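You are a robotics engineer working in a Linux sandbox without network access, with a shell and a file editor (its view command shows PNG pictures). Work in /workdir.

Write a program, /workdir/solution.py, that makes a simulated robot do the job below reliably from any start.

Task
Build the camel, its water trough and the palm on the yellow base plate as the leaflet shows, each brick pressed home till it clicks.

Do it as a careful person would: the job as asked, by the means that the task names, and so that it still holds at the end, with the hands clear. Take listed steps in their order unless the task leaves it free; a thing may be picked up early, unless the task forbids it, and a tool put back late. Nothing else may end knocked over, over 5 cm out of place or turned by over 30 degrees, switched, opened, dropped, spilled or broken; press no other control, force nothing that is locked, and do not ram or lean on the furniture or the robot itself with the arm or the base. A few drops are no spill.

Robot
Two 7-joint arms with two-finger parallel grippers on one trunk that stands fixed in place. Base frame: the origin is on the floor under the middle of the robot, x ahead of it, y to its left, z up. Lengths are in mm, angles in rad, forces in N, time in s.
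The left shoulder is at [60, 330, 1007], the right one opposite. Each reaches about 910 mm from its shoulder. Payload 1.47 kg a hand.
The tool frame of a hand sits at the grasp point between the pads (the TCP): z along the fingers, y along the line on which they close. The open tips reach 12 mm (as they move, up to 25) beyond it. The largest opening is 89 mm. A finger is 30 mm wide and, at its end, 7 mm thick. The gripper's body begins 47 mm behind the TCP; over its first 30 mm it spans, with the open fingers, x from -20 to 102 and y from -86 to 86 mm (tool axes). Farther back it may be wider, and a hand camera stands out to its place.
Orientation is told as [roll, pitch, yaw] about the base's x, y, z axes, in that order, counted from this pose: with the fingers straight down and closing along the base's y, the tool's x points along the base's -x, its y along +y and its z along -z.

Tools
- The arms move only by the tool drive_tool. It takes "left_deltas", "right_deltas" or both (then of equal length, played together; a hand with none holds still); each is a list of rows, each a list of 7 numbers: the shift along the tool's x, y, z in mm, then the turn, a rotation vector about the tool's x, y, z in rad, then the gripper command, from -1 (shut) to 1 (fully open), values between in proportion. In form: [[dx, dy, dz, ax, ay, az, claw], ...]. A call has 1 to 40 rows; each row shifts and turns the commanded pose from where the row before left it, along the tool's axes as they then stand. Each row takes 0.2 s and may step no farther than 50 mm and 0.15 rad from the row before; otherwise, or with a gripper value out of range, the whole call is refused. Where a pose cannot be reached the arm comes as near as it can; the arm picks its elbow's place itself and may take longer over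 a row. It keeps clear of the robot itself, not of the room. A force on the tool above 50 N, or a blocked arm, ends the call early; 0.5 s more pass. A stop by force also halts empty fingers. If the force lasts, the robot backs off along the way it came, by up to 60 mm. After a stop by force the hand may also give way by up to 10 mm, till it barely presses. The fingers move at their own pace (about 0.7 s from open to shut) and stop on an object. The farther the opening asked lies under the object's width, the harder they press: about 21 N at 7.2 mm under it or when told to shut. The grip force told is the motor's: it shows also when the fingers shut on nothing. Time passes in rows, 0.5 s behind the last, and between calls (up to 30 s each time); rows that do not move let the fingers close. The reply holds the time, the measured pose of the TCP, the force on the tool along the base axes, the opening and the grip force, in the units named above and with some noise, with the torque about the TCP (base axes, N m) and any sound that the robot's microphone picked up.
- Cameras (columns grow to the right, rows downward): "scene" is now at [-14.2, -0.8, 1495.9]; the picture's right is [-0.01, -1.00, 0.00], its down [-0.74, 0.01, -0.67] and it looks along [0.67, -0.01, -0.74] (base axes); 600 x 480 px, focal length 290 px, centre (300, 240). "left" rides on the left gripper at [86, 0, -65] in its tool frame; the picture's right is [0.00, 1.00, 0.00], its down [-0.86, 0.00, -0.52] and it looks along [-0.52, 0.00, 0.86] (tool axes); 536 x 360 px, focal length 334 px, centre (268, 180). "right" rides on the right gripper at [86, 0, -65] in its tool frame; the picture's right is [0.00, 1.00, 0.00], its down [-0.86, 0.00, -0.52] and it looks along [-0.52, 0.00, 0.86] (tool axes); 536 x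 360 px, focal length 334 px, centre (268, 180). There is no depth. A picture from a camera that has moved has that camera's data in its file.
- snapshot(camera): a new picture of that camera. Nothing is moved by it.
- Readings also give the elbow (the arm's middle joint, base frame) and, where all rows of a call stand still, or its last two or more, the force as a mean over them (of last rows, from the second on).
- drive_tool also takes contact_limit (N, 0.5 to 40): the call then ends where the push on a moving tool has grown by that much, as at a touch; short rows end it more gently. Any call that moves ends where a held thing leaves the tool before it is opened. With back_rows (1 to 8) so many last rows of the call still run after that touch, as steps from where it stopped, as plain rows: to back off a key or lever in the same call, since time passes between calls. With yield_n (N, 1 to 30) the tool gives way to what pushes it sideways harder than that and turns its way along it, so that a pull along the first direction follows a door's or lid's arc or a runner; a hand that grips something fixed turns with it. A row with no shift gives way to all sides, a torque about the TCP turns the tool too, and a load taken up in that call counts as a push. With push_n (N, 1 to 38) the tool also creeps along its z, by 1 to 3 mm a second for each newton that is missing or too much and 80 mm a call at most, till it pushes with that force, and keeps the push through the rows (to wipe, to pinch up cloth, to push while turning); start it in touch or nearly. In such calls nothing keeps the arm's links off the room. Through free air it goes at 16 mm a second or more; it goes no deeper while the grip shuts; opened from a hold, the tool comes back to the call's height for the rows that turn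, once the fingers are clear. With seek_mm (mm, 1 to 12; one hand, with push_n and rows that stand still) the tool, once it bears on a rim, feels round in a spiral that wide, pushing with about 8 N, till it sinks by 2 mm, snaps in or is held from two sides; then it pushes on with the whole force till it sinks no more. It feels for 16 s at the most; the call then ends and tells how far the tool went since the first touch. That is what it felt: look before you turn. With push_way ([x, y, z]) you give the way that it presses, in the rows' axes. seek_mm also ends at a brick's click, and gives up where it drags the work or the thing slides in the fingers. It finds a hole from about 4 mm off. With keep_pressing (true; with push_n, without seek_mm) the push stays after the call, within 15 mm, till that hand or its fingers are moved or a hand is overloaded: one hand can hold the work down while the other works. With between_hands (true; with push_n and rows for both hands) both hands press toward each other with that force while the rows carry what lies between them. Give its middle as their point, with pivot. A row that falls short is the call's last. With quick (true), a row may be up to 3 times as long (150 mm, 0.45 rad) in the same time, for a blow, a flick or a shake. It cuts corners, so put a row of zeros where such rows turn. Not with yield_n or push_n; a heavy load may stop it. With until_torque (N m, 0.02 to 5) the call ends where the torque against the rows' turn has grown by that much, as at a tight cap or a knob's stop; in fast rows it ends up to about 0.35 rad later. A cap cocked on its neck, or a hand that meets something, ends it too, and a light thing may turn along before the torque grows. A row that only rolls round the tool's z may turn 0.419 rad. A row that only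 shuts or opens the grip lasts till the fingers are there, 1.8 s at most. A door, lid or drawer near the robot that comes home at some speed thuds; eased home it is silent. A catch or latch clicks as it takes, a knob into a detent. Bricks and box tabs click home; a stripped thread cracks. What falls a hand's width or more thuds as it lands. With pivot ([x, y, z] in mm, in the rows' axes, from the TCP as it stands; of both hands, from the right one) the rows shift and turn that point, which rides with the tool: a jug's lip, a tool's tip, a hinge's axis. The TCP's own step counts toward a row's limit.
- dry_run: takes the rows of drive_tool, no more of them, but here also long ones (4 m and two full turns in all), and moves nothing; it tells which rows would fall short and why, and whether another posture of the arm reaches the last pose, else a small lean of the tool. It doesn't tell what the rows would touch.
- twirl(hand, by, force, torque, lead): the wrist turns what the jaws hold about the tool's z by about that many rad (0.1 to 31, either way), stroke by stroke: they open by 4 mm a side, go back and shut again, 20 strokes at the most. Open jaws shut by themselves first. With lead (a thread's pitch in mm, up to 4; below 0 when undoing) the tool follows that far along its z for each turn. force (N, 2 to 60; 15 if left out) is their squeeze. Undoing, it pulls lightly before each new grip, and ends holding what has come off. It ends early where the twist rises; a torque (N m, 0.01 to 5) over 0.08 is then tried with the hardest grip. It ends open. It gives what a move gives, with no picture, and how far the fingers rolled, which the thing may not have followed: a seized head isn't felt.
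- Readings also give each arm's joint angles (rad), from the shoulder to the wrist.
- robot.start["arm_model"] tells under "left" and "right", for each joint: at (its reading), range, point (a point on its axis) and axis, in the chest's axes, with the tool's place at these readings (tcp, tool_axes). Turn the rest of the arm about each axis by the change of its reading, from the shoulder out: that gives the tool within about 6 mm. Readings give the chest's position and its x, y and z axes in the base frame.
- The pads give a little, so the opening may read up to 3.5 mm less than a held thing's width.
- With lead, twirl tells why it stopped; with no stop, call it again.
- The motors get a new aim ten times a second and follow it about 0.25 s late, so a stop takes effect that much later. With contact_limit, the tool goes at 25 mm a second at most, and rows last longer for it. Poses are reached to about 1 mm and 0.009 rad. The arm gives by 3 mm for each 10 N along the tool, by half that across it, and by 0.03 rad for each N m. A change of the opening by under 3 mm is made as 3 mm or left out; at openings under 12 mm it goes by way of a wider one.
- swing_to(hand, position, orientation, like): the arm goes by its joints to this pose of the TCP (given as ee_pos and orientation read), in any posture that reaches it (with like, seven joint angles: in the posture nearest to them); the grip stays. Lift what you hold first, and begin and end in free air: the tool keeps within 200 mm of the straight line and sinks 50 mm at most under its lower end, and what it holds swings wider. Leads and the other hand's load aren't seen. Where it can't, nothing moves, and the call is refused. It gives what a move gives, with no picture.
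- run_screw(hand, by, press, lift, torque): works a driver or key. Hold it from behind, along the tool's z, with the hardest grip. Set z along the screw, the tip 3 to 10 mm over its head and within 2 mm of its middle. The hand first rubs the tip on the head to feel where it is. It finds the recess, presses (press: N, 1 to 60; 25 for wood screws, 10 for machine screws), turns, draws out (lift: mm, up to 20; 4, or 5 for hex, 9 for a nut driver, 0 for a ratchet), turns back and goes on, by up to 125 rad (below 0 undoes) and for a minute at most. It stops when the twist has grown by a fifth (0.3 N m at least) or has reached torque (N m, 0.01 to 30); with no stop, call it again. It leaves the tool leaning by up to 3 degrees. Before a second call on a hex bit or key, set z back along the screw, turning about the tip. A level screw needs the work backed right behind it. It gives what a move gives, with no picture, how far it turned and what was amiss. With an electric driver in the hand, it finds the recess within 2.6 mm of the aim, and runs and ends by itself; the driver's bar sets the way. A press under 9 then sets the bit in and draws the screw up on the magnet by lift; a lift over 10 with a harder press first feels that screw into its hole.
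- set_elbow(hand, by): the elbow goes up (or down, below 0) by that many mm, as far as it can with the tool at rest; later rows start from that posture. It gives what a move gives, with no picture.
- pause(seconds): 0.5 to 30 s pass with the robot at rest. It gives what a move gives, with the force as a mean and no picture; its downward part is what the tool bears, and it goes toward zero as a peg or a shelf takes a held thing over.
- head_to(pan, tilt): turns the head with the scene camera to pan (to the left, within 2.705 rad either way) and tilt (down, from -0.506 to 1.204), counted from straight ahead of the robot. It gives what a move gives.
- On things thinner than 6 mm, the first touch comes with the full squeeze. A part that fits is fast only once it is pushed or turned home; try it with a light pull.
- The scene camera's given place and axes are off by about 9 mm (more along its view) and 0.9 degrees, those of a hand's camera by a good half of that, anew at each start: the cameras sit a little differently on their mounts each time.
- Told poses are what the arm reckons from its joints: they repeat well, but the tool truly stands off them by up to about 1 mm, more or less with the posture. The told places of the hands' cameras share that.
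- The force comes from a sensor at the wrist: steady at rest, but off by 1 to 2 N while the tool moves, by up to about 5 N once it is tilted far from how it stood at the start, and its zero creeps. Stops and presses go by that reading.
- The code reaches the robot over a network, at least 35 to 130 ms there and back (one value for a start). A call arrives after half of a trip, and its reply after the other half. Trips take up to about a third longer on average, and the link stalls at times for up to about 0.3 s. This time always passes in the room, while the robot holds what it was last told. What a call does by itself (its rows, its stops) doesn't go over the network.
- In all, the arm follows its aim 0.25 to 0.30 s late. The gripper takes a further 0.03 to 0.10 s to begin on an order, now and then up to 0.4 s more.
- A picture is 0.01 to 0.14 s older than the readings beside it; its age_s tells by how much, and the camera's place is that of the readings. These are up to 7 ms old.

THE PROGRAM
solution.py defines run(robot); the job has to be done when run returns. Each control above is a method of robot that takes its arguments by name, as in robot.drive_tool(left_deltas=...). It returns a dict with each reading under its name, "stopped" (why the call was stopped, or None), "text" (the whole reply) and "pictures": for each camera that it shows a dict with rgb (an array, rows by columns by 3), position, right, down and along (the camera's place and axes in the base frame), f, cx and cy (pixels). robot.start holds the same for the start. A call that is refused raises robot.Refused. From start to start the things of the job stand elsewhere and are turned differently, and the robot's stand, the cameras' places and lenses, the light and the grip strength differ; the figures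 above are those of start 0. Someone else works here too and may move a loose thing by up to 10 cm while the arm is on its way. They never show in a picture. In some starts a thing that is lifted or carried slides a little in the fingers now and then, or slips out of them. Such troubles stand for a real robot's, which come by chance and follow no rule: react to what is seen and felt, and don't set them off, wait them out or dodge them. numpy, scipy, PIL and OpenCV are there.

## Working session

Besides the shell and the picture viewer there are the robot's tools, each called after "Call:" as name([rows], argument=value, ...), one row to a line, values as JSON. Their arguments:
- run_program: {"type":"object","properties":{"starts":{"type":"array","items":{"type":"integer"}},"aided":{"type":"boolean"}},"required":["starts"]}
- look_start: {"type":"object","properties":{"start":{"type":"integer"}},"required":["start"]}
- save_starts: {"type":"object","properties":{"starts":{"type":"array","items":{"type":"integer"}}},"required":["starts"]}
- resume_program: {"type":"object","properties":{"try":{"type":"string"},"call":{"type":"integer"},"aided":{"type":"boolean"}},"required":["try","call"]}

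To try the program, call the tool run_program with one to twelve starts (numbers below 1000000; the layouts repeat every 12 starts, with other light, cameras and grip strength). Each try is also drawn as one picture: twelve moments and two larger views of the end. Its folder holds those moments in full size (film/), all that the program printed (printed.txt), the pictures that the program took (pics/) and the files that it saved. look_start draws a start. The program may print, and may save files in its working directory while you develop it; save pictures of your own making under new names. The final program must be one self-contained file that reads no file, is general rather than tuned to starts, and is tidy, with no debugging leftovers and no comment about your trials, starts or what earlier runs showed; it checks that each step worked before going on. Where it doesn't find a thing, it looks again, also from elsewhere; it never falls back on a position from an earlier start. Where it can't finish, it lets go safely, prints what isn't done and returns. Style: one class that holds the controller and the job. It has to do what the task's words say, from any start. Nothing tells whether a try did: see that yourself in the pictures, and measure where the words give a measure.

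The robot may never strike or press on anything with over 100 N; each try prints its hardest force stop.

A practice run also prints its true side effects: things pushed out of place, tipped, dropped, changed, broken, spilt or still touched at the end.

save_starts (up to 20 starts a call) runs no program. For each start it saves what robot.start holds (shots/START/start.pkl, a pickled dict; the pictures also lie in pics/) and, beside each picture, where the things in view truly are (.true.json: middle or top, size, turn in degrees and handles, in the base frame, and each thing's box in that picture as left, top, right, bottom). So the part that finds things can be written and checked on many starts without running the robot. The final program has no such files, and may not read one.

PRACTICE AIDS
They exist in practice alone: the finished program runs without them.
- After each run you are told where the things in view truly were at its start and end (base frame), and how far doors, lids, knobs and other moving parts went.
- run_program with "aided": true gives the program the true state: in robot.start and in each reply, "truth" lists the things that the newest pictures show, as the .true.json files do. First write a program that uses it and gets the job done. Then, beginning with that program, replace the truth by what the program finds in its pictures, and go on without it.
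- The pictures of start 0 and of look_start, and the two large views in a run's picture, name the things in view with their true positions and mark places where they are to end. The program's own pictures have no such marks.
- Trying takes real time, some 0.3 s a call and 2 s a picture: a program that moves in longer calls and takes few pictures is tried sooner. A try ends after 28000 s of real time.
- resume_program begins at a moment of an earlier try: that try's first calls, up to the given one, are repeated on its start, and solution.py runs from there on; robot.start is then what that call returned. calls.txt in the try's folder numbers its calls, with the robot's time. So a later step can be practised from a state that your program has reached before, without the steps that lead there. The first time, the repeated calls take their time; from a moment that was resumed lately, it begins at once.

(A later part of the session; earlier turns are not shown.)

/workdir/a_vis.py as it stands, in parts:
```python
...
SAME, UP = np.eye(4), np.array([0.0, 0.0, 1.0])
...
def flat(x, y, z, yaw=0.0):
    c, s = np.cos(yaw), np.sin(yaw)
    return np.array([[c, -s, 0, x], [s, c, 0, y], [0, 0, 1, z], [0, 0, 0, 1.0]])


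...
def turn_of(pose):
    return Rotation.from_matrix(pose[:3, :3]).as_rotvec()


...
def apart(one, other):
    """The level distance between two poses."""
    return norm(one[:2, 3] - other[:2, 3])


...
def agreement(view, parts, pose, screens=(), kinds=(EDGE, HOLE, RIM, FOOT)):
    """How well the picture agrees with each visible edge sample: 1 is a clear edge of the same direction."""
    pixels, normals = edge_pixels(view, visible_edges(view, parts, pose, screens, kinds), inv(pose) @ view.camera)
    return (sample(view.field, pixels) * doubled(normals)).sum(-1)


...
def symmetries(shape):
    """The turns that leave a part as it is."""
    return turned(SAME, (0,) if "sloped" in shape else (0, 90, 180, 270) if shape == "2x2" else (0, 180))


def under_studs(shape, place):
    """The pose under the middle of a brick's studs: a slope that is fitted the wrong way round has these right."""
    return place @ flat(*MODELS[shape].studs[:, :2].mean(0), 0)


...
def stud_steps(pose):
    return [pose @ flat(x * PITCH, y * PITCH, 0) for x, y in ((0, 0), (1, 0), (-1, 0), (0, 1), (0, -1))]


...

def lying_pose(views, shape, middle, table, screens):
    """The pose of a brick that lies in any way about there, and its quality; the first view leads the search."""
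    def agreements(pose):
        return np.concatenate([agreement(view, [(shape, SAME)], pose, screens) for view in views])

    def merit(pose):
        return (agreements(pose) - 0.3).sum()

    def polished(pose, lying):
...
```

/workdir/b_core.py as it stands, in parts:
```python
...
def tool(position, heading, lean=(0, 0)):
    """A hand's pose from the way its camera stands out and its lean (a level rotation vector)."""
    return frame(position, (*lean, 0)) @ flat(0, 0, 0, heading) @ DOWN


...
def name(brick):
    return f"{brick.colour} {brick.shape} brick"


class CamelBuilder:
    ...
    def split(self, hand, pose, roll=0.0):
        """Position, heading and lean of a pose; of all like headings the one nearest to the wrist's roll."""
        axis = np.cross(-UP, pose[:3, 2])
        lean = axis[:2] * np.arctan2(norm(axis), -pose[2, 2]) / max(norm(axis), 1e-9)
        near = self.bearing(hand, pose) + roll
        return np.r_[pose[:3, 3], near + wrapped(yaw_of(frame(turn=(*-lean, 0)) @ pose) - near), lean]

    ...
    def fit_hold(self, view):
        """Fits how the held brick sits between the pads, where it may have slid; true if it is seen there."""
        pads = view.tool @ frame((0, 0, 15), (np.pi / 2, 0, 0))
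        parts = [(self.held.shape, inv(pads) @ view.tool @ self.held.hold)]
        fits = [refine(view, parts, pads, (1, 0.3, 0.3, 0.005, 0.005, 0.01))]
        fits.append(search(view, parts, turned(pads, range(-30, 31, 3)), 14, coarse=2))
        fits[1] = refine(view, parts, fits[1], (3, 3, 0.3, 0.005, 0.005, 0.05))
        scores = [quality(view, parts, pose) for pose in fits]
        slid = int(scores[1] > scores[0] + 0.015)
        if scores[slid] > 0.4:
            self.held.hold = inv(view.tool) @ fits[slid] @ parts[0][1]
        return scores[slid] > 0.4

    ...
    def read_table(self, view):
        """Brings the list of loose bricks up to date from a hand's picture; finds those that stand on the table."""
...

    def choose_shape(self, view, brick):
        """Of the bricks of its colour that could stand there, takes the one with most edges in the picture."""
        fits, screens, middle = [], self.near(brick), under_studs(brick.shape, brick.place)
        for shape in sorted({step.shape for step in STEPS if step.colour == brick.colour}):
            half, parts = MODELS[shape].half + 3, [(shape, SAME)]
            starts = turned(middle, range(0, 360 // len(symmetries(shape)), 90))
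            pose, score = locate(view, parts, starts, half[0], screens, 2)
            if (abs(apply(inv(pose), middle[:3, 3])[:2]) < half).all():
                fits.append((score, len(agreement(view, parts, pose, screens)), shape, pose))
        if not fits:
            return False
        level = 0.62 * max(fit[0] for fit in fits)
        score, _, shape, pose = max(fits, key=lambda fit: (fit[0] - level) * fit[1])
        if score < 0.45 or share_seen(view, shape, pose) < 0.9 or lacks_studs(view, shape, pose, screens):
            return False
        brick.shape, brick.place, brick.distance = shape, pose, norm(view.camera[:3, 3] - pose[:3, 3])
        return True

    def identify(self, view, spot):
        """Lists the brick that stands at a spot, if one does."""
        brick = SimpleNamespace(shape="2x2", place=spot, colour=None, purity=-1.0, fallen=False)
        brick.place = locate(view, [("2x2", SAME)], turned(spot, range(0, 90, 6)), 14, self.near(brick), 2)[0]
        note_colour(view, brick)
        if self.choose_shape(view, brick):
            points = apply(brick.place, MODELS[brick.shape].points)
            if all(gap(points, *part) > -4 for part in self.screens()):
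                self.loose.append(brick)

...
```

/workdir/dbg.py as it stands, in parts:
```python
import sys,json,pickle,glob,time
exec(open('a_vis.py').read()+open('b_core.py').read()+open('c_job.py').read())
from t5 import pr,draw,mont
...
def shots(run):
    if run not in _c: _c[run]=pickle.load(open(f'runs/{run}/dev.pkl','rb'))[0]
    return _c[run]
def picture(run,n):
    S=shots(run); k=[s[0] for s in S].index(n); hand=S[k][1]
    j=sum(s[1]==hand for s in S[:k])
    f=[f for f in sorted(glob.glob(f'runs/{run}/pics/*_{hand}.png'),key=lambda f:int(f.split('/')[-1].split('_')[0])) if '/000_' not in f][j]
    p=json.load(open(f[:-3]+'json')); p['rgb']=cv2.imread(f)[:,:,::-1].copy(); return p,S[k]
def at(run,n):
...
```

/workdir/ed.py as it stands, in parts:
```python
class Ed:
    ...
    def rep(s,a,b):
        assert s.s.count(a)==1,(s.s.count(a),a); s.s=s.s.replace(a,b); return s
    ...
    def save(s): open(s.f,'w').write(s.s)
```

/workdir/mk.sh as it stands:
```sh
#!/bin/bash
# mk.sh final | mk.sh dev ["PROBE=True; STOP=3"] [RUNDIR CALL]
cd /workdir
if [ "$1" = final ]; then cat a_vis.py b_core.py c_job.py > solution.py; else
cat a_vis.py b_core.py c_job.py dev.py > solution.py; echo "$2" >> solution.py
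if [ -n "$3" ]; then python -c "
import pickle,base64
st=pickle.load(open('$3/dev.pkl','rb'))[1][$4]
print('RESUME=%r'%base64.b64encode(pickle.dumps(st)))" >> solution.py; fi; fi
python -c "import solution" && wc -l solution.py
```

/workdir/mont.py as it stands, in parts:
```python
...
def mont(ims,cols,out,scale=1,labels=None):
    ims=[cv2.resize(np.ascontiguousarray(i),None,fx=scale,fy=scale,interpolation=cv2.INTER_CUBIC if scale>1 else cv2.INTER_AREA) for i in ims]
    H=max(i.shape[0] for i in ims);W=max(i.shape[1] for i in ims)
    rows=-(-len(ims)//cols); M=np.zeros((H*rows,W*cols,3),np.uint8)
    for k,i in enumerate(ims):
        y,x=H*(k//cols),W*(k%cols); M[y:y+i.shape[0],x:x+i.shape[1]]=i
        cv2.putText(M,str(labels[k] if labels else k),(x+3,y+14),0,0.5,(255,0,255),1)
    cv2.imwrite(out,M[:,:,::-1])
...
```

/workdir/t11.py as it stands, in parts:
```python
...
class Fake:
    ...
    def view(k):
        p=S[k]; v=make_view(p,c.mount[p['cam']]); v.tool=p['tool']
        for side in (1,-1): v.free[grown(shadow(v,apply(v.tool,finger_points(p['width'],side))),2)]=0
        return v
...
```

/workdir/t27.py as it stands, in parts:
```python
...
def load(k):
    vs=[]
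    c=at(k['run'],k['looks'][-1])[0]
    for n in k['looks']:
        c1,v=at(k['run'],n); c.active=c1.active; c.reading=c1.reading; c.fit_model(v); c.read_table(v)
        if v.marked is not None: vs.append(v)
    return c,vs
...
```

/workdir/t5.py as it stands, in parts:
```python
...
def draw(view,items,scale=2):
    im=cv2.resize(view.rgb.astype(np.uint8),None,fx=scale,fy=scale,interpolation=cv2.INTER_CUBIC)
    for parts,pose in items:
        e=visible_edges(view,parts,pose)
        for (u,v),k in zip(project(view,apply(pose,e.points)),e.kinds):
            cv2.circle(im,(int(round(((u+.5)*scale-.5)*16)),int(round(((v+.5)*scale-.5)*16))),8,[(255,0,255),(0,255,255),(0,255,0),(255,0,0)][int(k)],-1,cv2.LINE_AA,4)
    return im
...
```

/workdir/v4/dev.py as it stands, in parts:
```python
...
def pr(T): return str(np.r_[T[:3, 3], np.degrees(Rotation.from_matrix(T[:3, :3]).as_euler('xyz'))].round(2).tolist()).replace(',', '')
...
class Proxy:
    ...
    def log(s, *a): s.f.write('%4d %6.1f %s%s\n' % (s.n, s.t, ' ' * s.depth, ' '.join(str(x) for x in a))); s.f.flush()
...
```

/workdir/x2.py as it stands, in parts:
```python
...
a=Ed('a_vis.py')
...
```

```bash
cd /workdir && cat > t47.py <<'E'
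# held brick: merit of the true hold against its look-alikes
from dbg import *
def alikes(shape,place):
    m=under_studs(shape,SAME)
    return stud_steps(place)+[place@m@flat(0,0,0,np.pi)@inv(m)]*('sloped' in shape)
res={}
for run in sys.argv[1:]:
    L=open(f'runs/{run}/log.txt').read().split('\n')
    ns=[int(l.split()[0]) for l in L if ' hold True' in l]
    for n in ns:
        c,v=at(run,n)
        if c.held is None: continue
        if c.held.shape=='2x2' and c.held.colour!='white' and n%4: continue
        c.fit_hold(v); sh=c.held.shape
        A=[agreement(v,[(sh,SAME)],p) for p in alikes(sh,v.tool@c.held.hold)]
        m=np.array([(a-0.3).sum() for a in A]); q=np.array([a.mean() if len(a) else 0 for a in A])
        res.setdefault(c.held.colour+' '+sh,[]).append((round(float(m[0]-m[1:].max()),1),round(float(m[0]),1),round(float(q[0]),2),round(float(q[1:].max()),2),int(m[1:].argmax()+1),run[-2:],n))
for k,r in sorted(res.items()):
    r.sort(); print(k,len(r),'median',r[len(r)//2][:4],'least q',min(x[2] for x in r)); print('   ',r[:4])
E
(timeout 560 python t47.py 022_start2{4,5,6,7,8,9} 018_start1{2,3,4} > tmp/g1.txt 2>&1 &) ; timeout 550 python t47.py 022_start3{0,1,2,3,4,5} 018_start1{5,6,7} > tmp/g2.txt 2>&1; sleep 15; cat tmp/g1.txt tmp/g2.txt | cut -c1-250
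```

```text
blue 2x2 4 median (57.7, 74.4, 0.77, 0.43) least q 0.73
    [(53.1, 68.6, 0.73, 0.43, 3, '26', 164), (55.5, 80.2, 0.82, 0.45, 1, '14', 176), (57.7, 74.4, 0.77, 0.43, 3, '25', 164), (60.9, 80.4, 0.82, 0.46, 3, '12', 164)]
brown 2x2 28 median (49.6, 64.8, 0.72, 0.43) least q 0.61
    [(36.0, 53.6, 0.65, 0.47, 1, '24', 180), (39.3, 49.3, 0.64, 0.39, 4, '13', 720), (39.6, 46.2, 0.61, 0.36, 2, '24', 212), (40.8, 53.6, 0.64, 0.41, 1, '26', 100)]
green 2x2 3 median (51.7, 75.9, 0.81, 0.51) least q 0.75
    [(46.9, 65.5, 0.75, 0.47, 2, '13', 880), (51.7, 75.9, 0.81, 0.51, 2, '12', 724), (54.1, 73.6, 0.79, 0.47, 4, '29', 768)]
green 2x4 38 median (54.5, 149.9, 0.82, 0.66) least q 0.62
    [(21.7, 72.9, 0.62, 0.62, 1, '24', 761), (35.9, 107.2, 0.7, 0.66, 1, '13', 854), (39.6, 85.4, 0.67, 0.58, 1, '24', 758), (43.5, 144.6, 0.8, 0.71, 1, '12', 680)]
orange 2x2 27 median (48.5, 65.0, 0.75, 0.47) least q 0.69
    [(3.4, 24.2, 0.99, 0.73, 2, '14', 440), (8.0, 13.5, 0.8, 0.53, 1, '14', 620), (8.4, 13.6, 0.78, 0.52, 1, '14', 632), (10.7, 24.1, 0.99, 0.65, 2, '14', 436)]
orange 2x2 sloped 29 median (20.5, 49.5, 0.75, 0.61) least q 0.43
    [(7.6, 14.8, 0.43, 0.38, 5, '28', 378), (13.4, 40.4, 0.76, 0.53, 5, '24', 367), (14.5, 42.1, 0.78, 0.54, 5, '13', 379), (14.7, 27.4, 0.54, 0.43, 5, '24', 423)]
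orange 2x3 sloped 9 median (32.2, 46.8, 0.67, 0.41) least q 0.59
    [(20.3, 34.8, 0.59, 0.45, 5, '24', 575), (23.1, 38.2, 0.62, 0.45, 5, '24', 578), (28.3, 52.2, 0.72, 0.48, 5, '12', 506), (29.7, 45.8, 0.67, 0.42, 5, '26', 469)]
orange 2x8 10 median (44.2, 231.2, 0.76, 0.7) least q 0.76
    [(11.3, 210.6, 0.77, 0.75, 2, '26', 253), (23.3, 227.8, 0.79, 0.76, 2, '25', 253), (28.3, 226.6, 0.82, 0.8, 2, '13', 338), (39.7, 258.5, 0.81, 0.76, 2, '27', 230)]
red 2x2 7 median (47.9, 70.8, 0.79, 0.53) least q 0.74
    [(45.8, 66.6, 0.76, 0.51, 3, '13', 456), (47.3, 67.2, 0.76, 0.5, 3, '13', 472), (47.4, 67.4, 0.77, 0.5, 3, '13', 440), (47.9, 70.8, 0.79, 0.53, 3, '13', 408)]
white 2x2 12 median (50.2, 69.5, 0.76, 0.47) least q 0.67
    [(39.9, 52.9, 0.67, 0.42, 4, '24', 469), (45.7, 67.7, 0.76, 0.5, 2, '13', 531), (46.0, 62.0, 0.72, 0.44, 2, '28', 421), (47.3, 68.3, 0.77, 0.49, 2, '13', 534)]
blue 2x2 5 median (59.4, 74.2, 0.78, 0.43) least q 0.74
    [(55.3, 69.0, 0.74, 0.42, 3, '30', 144), (56.1, 71.9, 0.76, 0.44, 2, '34', 196), (59.4, 74.2, 0.78, 0.43, 1, '15', 312), (60.3, 75.6, 0.78, 0.41, 1, '16', 184)]
brown 2x2 35 median (49.1, 64.3, 0.73, 0.43) least q 0.63
    [(32.2, 48.8, 0.63, 0.5, 2, '30', 628), (37.4, 61.4, 0.71, 0.45, 1, '35', 632), (41.2, 52.8, 0.65, 0.4, 2, '30', 112), (41.9, 67.7, 0.74, 0.46, 2, '17', 124)]
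green 2x2 4 median (53.7, 73.9, 0.79, 0.48) least q 0.74
    [(47.5, 65.1, 0.74, 0.45, 2, '30', 748), (48.8, 69.1, 0.76, 0.48, 1, '33', 748), (53.7, 73.9, 0.79, 0.48, 1, '31', 760), (56.0, 76.2, 0.8, 0.48, 1, '31', 740)]
green 2x4 47 median (52.8, 145.5, 0.8, 0.65) least q 0.68
    [(30.8, 97.2, 0.76, 0.65, 2, '32', 710), (37.0, 123.4, 0.77, 0.69, 2, '30', 702), (38.1, 113.6, 0.69, 0.65, 1, '32', 728), (39.6, 136.2, 0.77, 0.69, 2, '17', 752)]
orange 2x2 23 median (48.2, 69.0, 0.77, 0.48) least q 0.7
    [(41.2, 71.3, 0.77, 0.49, 1, '16', 484), (42.5, 58.1, 0.72, 0.43, 2, '32', 232), (42.5, 62.0, 0.73, 0.47, 2, '33', 436), (42.5, 72.1, 0.78, 0.49, 3, '35', 472)]
orange 2x2 sloped 38 median (22.1, 52.3, 0.79, 0.63) least q 0.48
    [(7.7, 41.1, 0.78, 0.59, 5, '16', 311), (10.0, 21.0, 0.48, 0.41, 5, '16', 366), (12.5, 42.2, 0.79, 0.56, 5, '33', 288), (14.1, 41.9, 0.78, 0.54, 5, '30', 269)]
orange 2x3 sloped 13 median (36.3, 51.4, 0.71, 0.41) least q 0.64
    [(23.1, 42.2, 0.65, 0.45, 5, '32', 515), (26.3, 42.6, 0.64, 0.42, 5, '33', 495), (32.0, 47.7, 0.68, 0.42, 5, '31', 507), (32.5, 45.8, 0.68, 0.42, 5, '15', 680)]
orange 2x8 20 median (26.0, 221.6, 0.77, 0.76) least q 0.71
    [(12.1, 185.1, 0.71, 0.7, 2, '34', 287), (12.8, 184.5, 0.71, 0.69, 2, '34', 284), (19.6, 221.2, 0.78, 0.76, 2, '35', 259), (22.9, 253.6, 0.83, 0.81, 2, '31', 281)]
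red 2x2 3 median (51.5, 68.8, 0.77, 0.45) least q 0.73
    [(43.8, 61.9, 0.73, 0.46, 3, '32', 332), (51.5, 68.8, 0.77, 0.45, 1, '16', 340), (51.8, 71.0, 0.77, 0.47, 2, '35', 324)]
white 2x2 10 median (49.8, 69.9, 0.76, 0.48) least q 0.73
    [(45.1, 62.5, 0.75, 0.45, 2, '32', 409), (45.4, 63.2, 0.76, 0.45, 2, '32', 412), (47.5, 65.9, 0.75, 0.46, 3, '34', 447), (48.5, 66.1, 0.73, 0.46, 1, '30', 400)]
```

```bash
cd /workdir && cat > t48.py <<'E'
from dbg import *
ims=[];lab=[]
for run,n in (('022_start28',378),('018_start16',366),('022_start24',423),('022_start24',575)):
    c,v=at(run,n); c.fit_hold(v); P=v.tool@c.held.hold
    print(run,n,c.held.hold[:3,3],[ (k,round(float(a.mean()),2) if len(a) else None,len(a)) for k in range(4) for a in [agreement(v,[(c.held.shape,SAME)],P,(),(k,))]])
    ims+= [cv2.resize(v.rgb.astype(np.uint8),None,fx=2,fy=2,interpolation=cv2.INTER_CUBIC)[200:720,300:780],draw(v,[([(c.held.shape,SAME)],P)],2)[200:720,300:780]]; lab+=[run,n]
mont(ims,4,'tmp/m.png',0.9,lab)
E
python t48.py; grep -n "hold" runs/022_start28/log.txt | awk '$2>=370 && $2<=400' | cut -c1-200; grep -h " hold " runs/022_start*/log.txt | awk '{print $4,$NF}' | sort -k2 -n | head -12 | tr '\n' ';'
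```

```text
022_start28 378 [14.01  0.1  30.99] [(0, 0.55, 54), (1, 0.33, 24), (2, 0.19, 24), (3, 0.63, 10)]
018_start16 366 [15.4   0.08 31.16] [(0, 0.6, 56), (1, 0.38, 24), (2, 0.26, 24), (3, 0.65, 10)]
022_start24 423 [ 0.73 -0.12 30.  ] [(0, 0.61, 55), (1, 0.53, 24), (2, 0.47, 24), (3, 0.36, 10)]
022_start24 575 [ 7.54  0.79 29.45] [(0, 0.55, 63), (1, 0.78, 24), (2, 0.5, 24), (3, 0.56, 10)]
371: 378  530.0   hold True [14.01  0.1  30.99] change [-0.28 0.04 -0.03 -0.07 0.03 0.06] q 0.43
383: 393  553.2  hold True [-0.86 -0.18 28.36] change [0.32 -0.21 -0.08 -0.07 0.13 0.07] q 0.62
386: 396  556.6  hold True [-1.28 -0.68 28.25] change [-0.51 -0.55 -0.11 -0.1 0.19 0.11] q 0.73
True 0.43;True 0.51;True 0.52;True 0.54;True 0.59;True 0.60;True 0.61;True 0.62;True 0.62;True 0.62;True 0.62;True 0.63;
```

View /workdir/tmp/m.png

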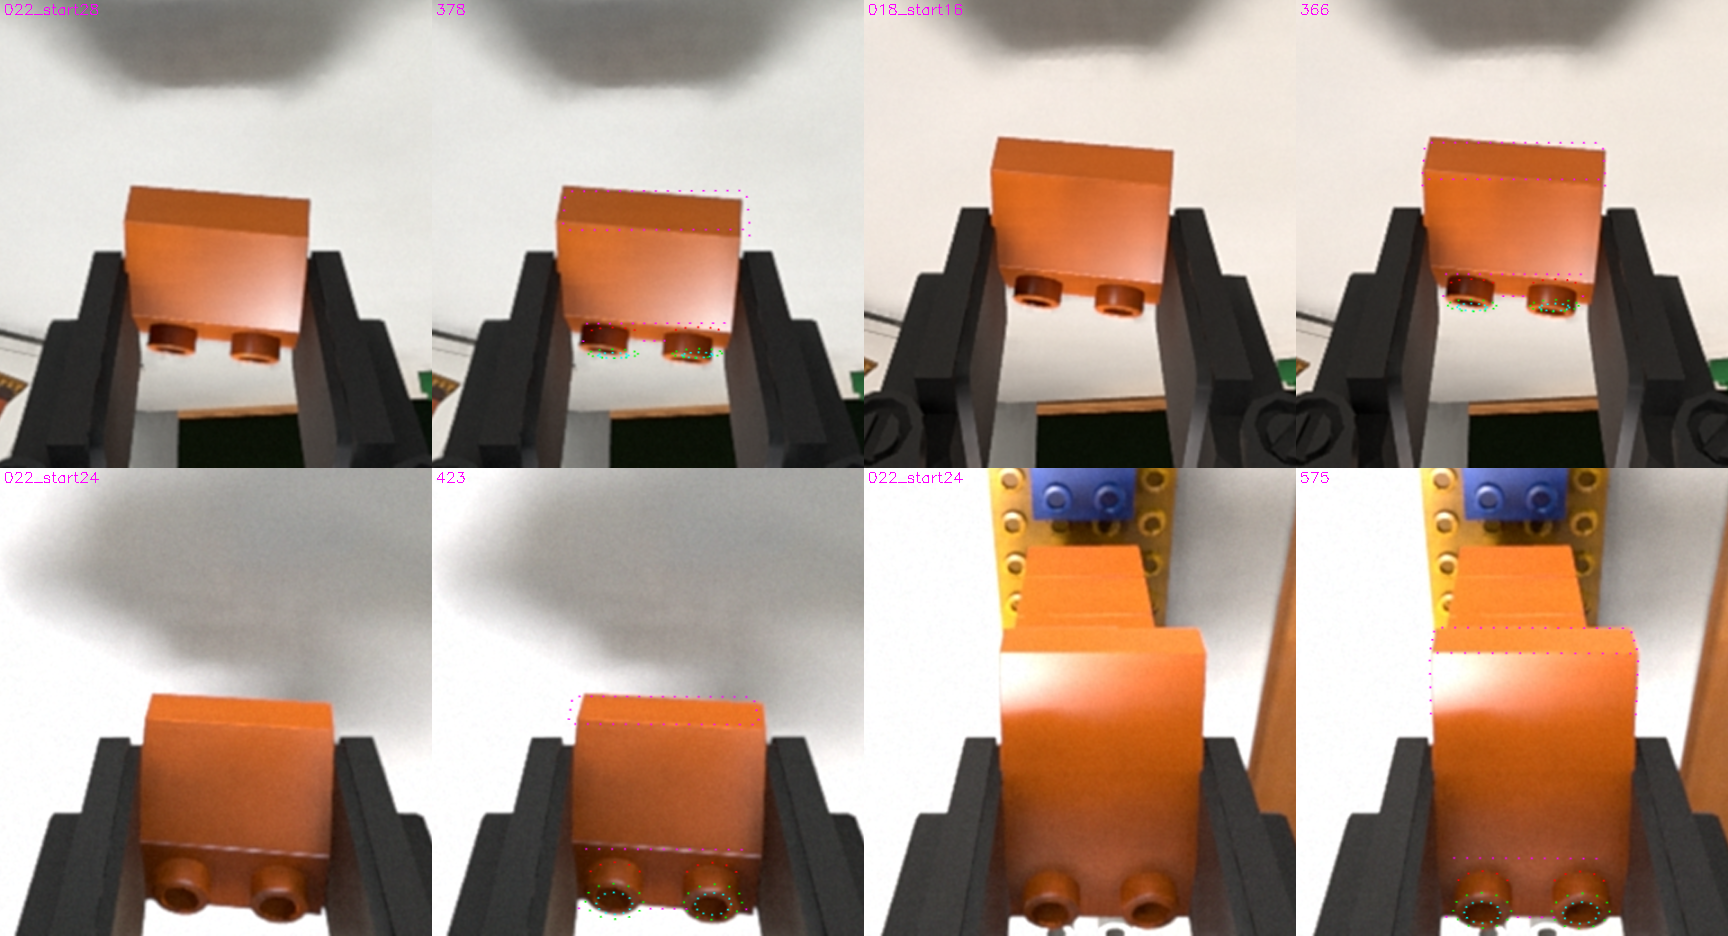

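```bash
cd /workdir && cat > e_9b.py <<'E'
from ed import Ed
a=Ed('a_vis.py')
a.rep('''def lying_pose(views''','''def best_alike(view, shape, place):
    """Of the poses that have studs where this one has, the one with most edges in the picture."""
    middle = under_studs(shape, SAME)
    poses = stud_steps(place) + [place @ middle @ flat(0, 0, 0, np.pi) @ inv(middle)] * ("sloped" in shape)
    return max(poses, key=lambda pose: (agreement(view, [(shape, SAME)], pose) - 0.3).sum())


def lying_pose(views''')
a.save()
b=Ed('b_core.py')
b.rep('''            self.held.hold = inv(view.tool) @ fits[slid] @ parts[0][1]
''','''            self.held.hold = inv(view.tool) @ best_alike(view, self.held.shape, fits[slid] @ parts[0][1])
''')
b.save()
E
python e_9b.py; python t45.py | tail -3
cat > t49.py <<'E'
# survey views from an empty list: right and wrong entries, old against new choose_shape
from dbg import *
import dbg,types
src=open('v4/b_core.py').read(); i=src.index('    def choose_shape'); j=src.index('    def identify')
ns={}; exec('class O:\n'+src[i:j],dbg.__dict__,ns); OLD=ns['O'].choose_shape
def same(b,t):
    return name(b)==name(t) and apart(b.place,t.place)<5 and any(norm(turn_of(inv(b.place)@t.place@s))<0.15 for s in symmetries(b.shape))
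tot=Counter()
for run in sys.argv[1:]:
    S,states=pickle.load(open(f'runs/{run}/dev.pkl','rb')); first=min(states); true=states[first]['loose']
    ns_=[s[0] for s in S if s[0]<=first]
    for n in ns_[6:11]+ns_[-3:]:
        for tag in ('old','new'):
            c,v=at(run,n); c.loose=[]
            if tag=='old': c.choose_shape=types.MethodType(OLD,c)
            t=time.process_time(); c.read_table(v); tot[tag+' cpu']+=time.process_time()-t
            for b in c.loose:
                if any(same(b,t) for t in true): tot[tag+' right']+=1
                else:
                    t=min(true,key=lambda t:apart(t.place,b.place)); tot[tag+' wrong']+=1
                    print(run,n,tag,name(b),'near',name(t),pr(inv(t.place)@b.place),'dist %.0f'%b.distance,flush=True)
print(sorted(tot.items()))
E
(timeout 570 python t49.py 022_start2{4,5,6,7,8} 024_start38 > tmp/g1.txt 2>&1 &) ; timeout 560 python t49.py 022_start3{0,1,2,3,4,5} > tmp/g2.txt 2>&1; sleep 10; cat tmp/g1.txt tmp/g2.txt | cut -c1-250
```

```text
[598.   92.3 851.5 179.9   0.1 -88.5] [-1.35 -0.   28.43]
True [16.17  0.49 28.52] 0.8243279907236681
True [ 6.12  0.34 24.87] 0.5972084050915335
022_start24 34 old brown 2x2 brick near orange 2x2 brick [ 0.5 -0.   0.   0.   0.  -0.4] dist 348
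022_start24 34 new brown 2x2 brick near orange 2x2 brick [ 0.5 -0.   0.   0.   0.  -0.4] dist 348
022_start24 41 old brown 2x2 brick near brown 2x2 brick [-2.1 -8.3  0.   0.   0.  -1.3] dist 422
022_start24 41 old orange 2x2 sloped brick near orange 2x2 sloped brick [ 7.6 -6.2  0.   0.   0.  -1.2] dist 472
022_start24 41 new brown 2x2 brick near brown 2x2 brick [-2.1 -8.3  0.   0.   0.  -1.3] dist 422
022_start24 41 new orange 2x2 sloped brick near orange 2x2 sloped brick [ 7.6 -6.2  0.   0.   0.  -1.2] dist 472
022_start24 59 old white 2x2 brick near brown 2x2 brick [ 0.   0.   0.   0.   0.  -0.2] dist 370
022_start24 59 new white 2x2 brick near brown 2x2 brick [ 0.   0.   0.   0.   0.  -0.2] dist 370
022_start25 41 old brown 2x2 brick near brown 2x2 brick [-10.2   3.9   0.    0.    0.   -0.7] dist 477
022_start25 41 old orange 2x2 sloped brick near orange 2x2 sloped brick [ 7.7 -6.6  0.   0.   0.  -0.1] dist 482
022_start25 41 new brown 2x2 brick near brown 2x2 brick [-10.2   3.9   0.    0.    0.   -0.7] dist 477
022_start25 41 new orange 2x2 sloped brick near orange 2x2 sloped brick [ 7.8 -6.6  0.   0.   0.  -0.2] dist 482
022_start26 34 old white 2x2 brick near brown 2x2 brick [-0.5  0.5  0.   0.   0.   0.2] dist 349
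022_start26 34 new white 2x2 brick near brown 2x2 brick [-0.5  0.5  0.   0.   0.   0.2] dist 349
022_start26 41 old blue 2x2 brick near blue 2x2 brick [6.  3.6 0.  0.  0.  0.4] dist 420
022_start26 41 old brown 2x2 brick near brown 2x2 brick [7.8 3.3 0.  0.  0.  1.2] dist 481
022_start26 41 old green 2x4 brick near green 2x4 brick [6.6 1.2 0.  0.  0.  0.4] dist 497
022_start26 41 old orange 2x2 brick near orange 2x2 brick [3.3 8.6 0.  0.  0.  1.1] dist 510
022_start26 41 old orange 2x2 sloped brick near orange 2x2 sloped brick [-7.7  1.5  0.   0.   0.  -0.3] dist 492
022_start26 41 new blue 2x2 brick near blue 2x2 brick [6.  3.6 0.  0.  0.  0.4] dist 420
022_start26 41 new brown 2x2 brick near brown 2x2 brick [7.8 3.3 0.  0.  0.  1.2] dist 481
022_start26 41 new green 2x4 brick near green 2x4 brick [6.6 1.2 0.  0.  0.  0.4] dist 497
022_start26 41 new orange 2x2 sloped brick near orange 2x2 sloped brick [-7.8  1.4  0.   0.   0.  -1.3] dist 492
022_start26 41 new orange 2x2 brick near orange 2x2 brick [3.3 8.6 0.  0.  0.  1.1] dist 510
022_start26 62 old orange 2x3 sloped brick near orange 2x2 brick [ -0.2  -7.2   0.    0.    0.  -91.9] dist 488
022_start26 62 new orange 2x3 sloped brick near orange 2x2 brick [ -0.2  -7.2   0.    0.    0.  -91.9] dist 488
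022_start27 38 old brown 2x2 brick near brown 2x2 brick [-2.3  4.4  0.   0.   0.  -0.6] dist 479
022_start27 38 new brown 2x2 brick near brown 2x2 brick [-2.3  4.4  0.   0.   0.  -0.6] dist 479
022_start28 38 old brown 2x2 brick near brown 2x2 brick [-6.3 -5.2  0.   0.   0.   0.6] dist 410
022_start28 38 old green 2x2 brick near green 2x2 brick [-2.9 -9.4  0.   0.   0.  -0.3] dist 473
022_start28 38 old blue 2x2 brick near blue 2x2 brick [-7.  -3.3  0.   0.   0.  -0.3] dist 465
022_start28 38 new brown 2x2 brick near brown 2x2 brick [-6.3 -5.2  0.   0.   0.   0.6] dist 410
022_start28 38 new green 2x2 brick near green 2x2 brick [-2.9 -9.4  0.   0.   0.  -0.3] dist 473
022_start28 38 new blue 2x2 brick near blue 2x2 brick [-7.  -3.3  0.   0.   0.  -0.3] dist 465
022_start28 56 old orange 2x8 brick near orange 2x8 brick [16.2  0.   0.   0.   0.   0.1] dist 401
022_start28 56 new orange 2x8 brick near orange 2x8 brick [16.2  0.   0.   0.   0.   0.1] dist 401
022_start28 59 old orange 2x2 brick near orange 2x8 brick [47.2 -0.2  0.   0.   0.  -1.6] dist 474
022_start28 59 new orange 2x2 brick near orange 2x8 brick [47.2 -0.2  0.   0.   0.  -1.6] dist 474
024_start38 43 old white 2x2 brick near brown 2x2 brick [ 1.7 -0.2  0.   0.   0.   1.1] dist 344
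024_start38 43 new white 2x2 brick near brown 2x2 brick [ 1.7 -0.2  0.   0.   0.   1.1] dist 344
024_start38 68 new green 2x2 brick near green 2x4 brick [ 0.1  0.4  0.   0.   0.  -0.5] dist 344
024_start38 71 old orange 2x2 sloped brick near orange 2x8 brick [63.6  0.3  0.   0.   0.   5.3] dist 455
024_start38 71 new orange 2x3 sloped brick near orange 2x8 brick [  45.3   -1.5    0.     0.     0.  -174.6] dist 468
[('new cpu', 80.920569487), ('new right', 240), ('new wrong', 22), ('old cpu', 76.61256418900001), ('old right', 240), ('old wrong', 21)]
022_start30 38 old orange 2x2 brick near orange 2x2 brick [-3.8 -3.8  0.   0.   0.  -0.8] dist 507
022_start30 38 old blue 2x2 brick near blue 2x2 brick [-4.5  2.3  0.   0.   0.  -1.1] dist 498
022_start30 38 new orange 2x2 brick near orange 2x2 brick [-3.8 -3.8  0.   0.   0.  -0.8] dist 507
022_start30 38 new blue 2x2 brick near blue 2x2 brick [-4.5  2.3  0.   0.   0.  -1.1] dist 498
022_start30 56 old white 2x2 brick near brown 2x2 brick [ 0.6 -0.5  0.   0.   0.   0.9] dist 366
022_start30 56 new white 2x2 brick near brown 2x2 brick [ 0.6 -0.5  0.   0.   0.   0.9] dist 366
022_start31 58 old white 2x2 brick near brown 2x2 brick [-0.7 -0.4  0.   0.   0.   1.2] dist 362
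022_start31 58 new white 2x2 brick near brown 2x2 brick [-0.7 -0.4  0.   0.   0.   1.2] dist 362
022_start32 31 old white 2x2 brick near brown 2x2 brick [-0.4  0.7  0.   0.   0.   0.1] dist 358
022_start32 31 new white 2x2 brick near brown 2x2 brick [-0.4  0.7  0.   0.   0.   0.1] dist 358
022_start32 38 new orange 2x2 brick near orange 2x2 brick [  0.2 -10.    0.    0.    0.    1.2] dist 509
022_start32 53 old white 2x2 brick near brown 2x2 brick [-0.1  0.2  0.   0.   0.   0.2] dist 342
022_start32 53 new white 2x2 brick near brown 2x2 brick [-0.1  0.2  0.   0.   0.   0.2] dist 342
022_start32 56 old orange 2x3 sloped brick near orange 2x2 brick [  0.2  -7.8   0.    0.    0.  -90.6] dist 471
022_start32 56 new orange 2x3 sloped brick near orange 2x2 brick [  0.2  -7.8   0.    0.    0.  -90.6] dist 471
022_start33 31 old white 2x2 brick near brown 2x2 brick [-0.4  0.8  0.   0.   0.   0.2] dist 356
022_start33 31 new white 2x2 brick near brown 2x2 brick [-0.4  0.8  0.   0.   0.   0.2] dist 356
022_start33 38 old blue 2x2 brick near blue 2x2 brick [-4.5  2.7  0.   0.   0.   0.1] dist 413
022_start33 38 old orange 2x2 brick near orange 2x2 brick [-6.2 -0.9  0.   0.   0.  -0.3] dist 474
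022_start33 38 old orange 2x2 sloped brick near orange 2x2 sloped brick [4.6 3.7 0.  0.  0.  0.7] dist 423
022_start33 38 old brown 2x2 brick near brown 2x2 brick [ 0.5 -7.   0.   0.   0.   0.4] dist 485
022_start33 38 new blue 2x2 brick near blue 2x2 brick [-4.5  2.7  0.   0.   0.   0.1] dist 413
022_start33 38 new orange 2x2 brick near orange 2x2 brick [-6.2 -0.9  0.   0.   0.  -0.3] dist 474
022_start33 38 new orange 2x2 sloped brick near orange 2x2 sloped brick [4.6 3.7 0.  0.  0.  0.7] dist 423
022_start33 38 new brown 2x2 brick near brown 2x2 brick [ 0.5 -7.   0.   0.   0.   0.4] dist 485
022_start34 34 old white 2x2 brick near brown 2x2 brick [-0.8  0.2  0.   0.   0.  -0.2] dist 347
022_start34 34 new white 2x2 brick near brown 2x2 brick [-0.8  0.2  0.   0.   0.  -0.2] dist 347
022_start34 37 old orange 2x3 sloped brick near orange 2x2 sloped brick [8.4 0.1 0.  0.  0.  0.2] dist 383
022_start34 37 old green 2x4 brick near green 2x4 brick [-15.9  -0.7   0.    0.    0.   -0.2] dist 493
022_start34 37 new orange 2x3 sloped brick near orange 2x2 sloped brick [8.4 0.1 0.  0.  0.  0.2] dist 383
022_start35 31 old white 2x2 brick near brown 2x2 brick [0.4 0.4 0.  0.  0.  1.1] dist 350
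022_start35 31 new white 2x2 brick near brown 2x2 brick [0.4 0.4 0.  0.  0.  1.1] dist 350
022_start35 38 old brown 2x2 brick near brown 2x2 brick [-0.6  5.6  0.   0.   0.  89.7] dist 323
022_start35 38 old orange 2x2 sloped brick near orange 2x2 sloped brick [-6.2 -3.2  0.   0.   0.   1.4] dist 467
022_start35 38 new brown 2x2 brick near brown 2x2 brick [-0.6  5.6  0.   0.   0.  89.7] dist 323
022_start35 38 new orange 2x2 sloped brick near orange 2x2 sloped brick [-6.4 -3.2  0.   0.   0.   2.1] dist 467
[('new cpu', 80.75639984099996), ('new right', 246), ('new wrong', 18), ('old cpu', 79.16522734400002), ('old right', 246), ('old wrong', 18)]
```

```bash
cd /workdir && ./mk.sh dev "DROP=0"
```

```text
1884 solution.py
```

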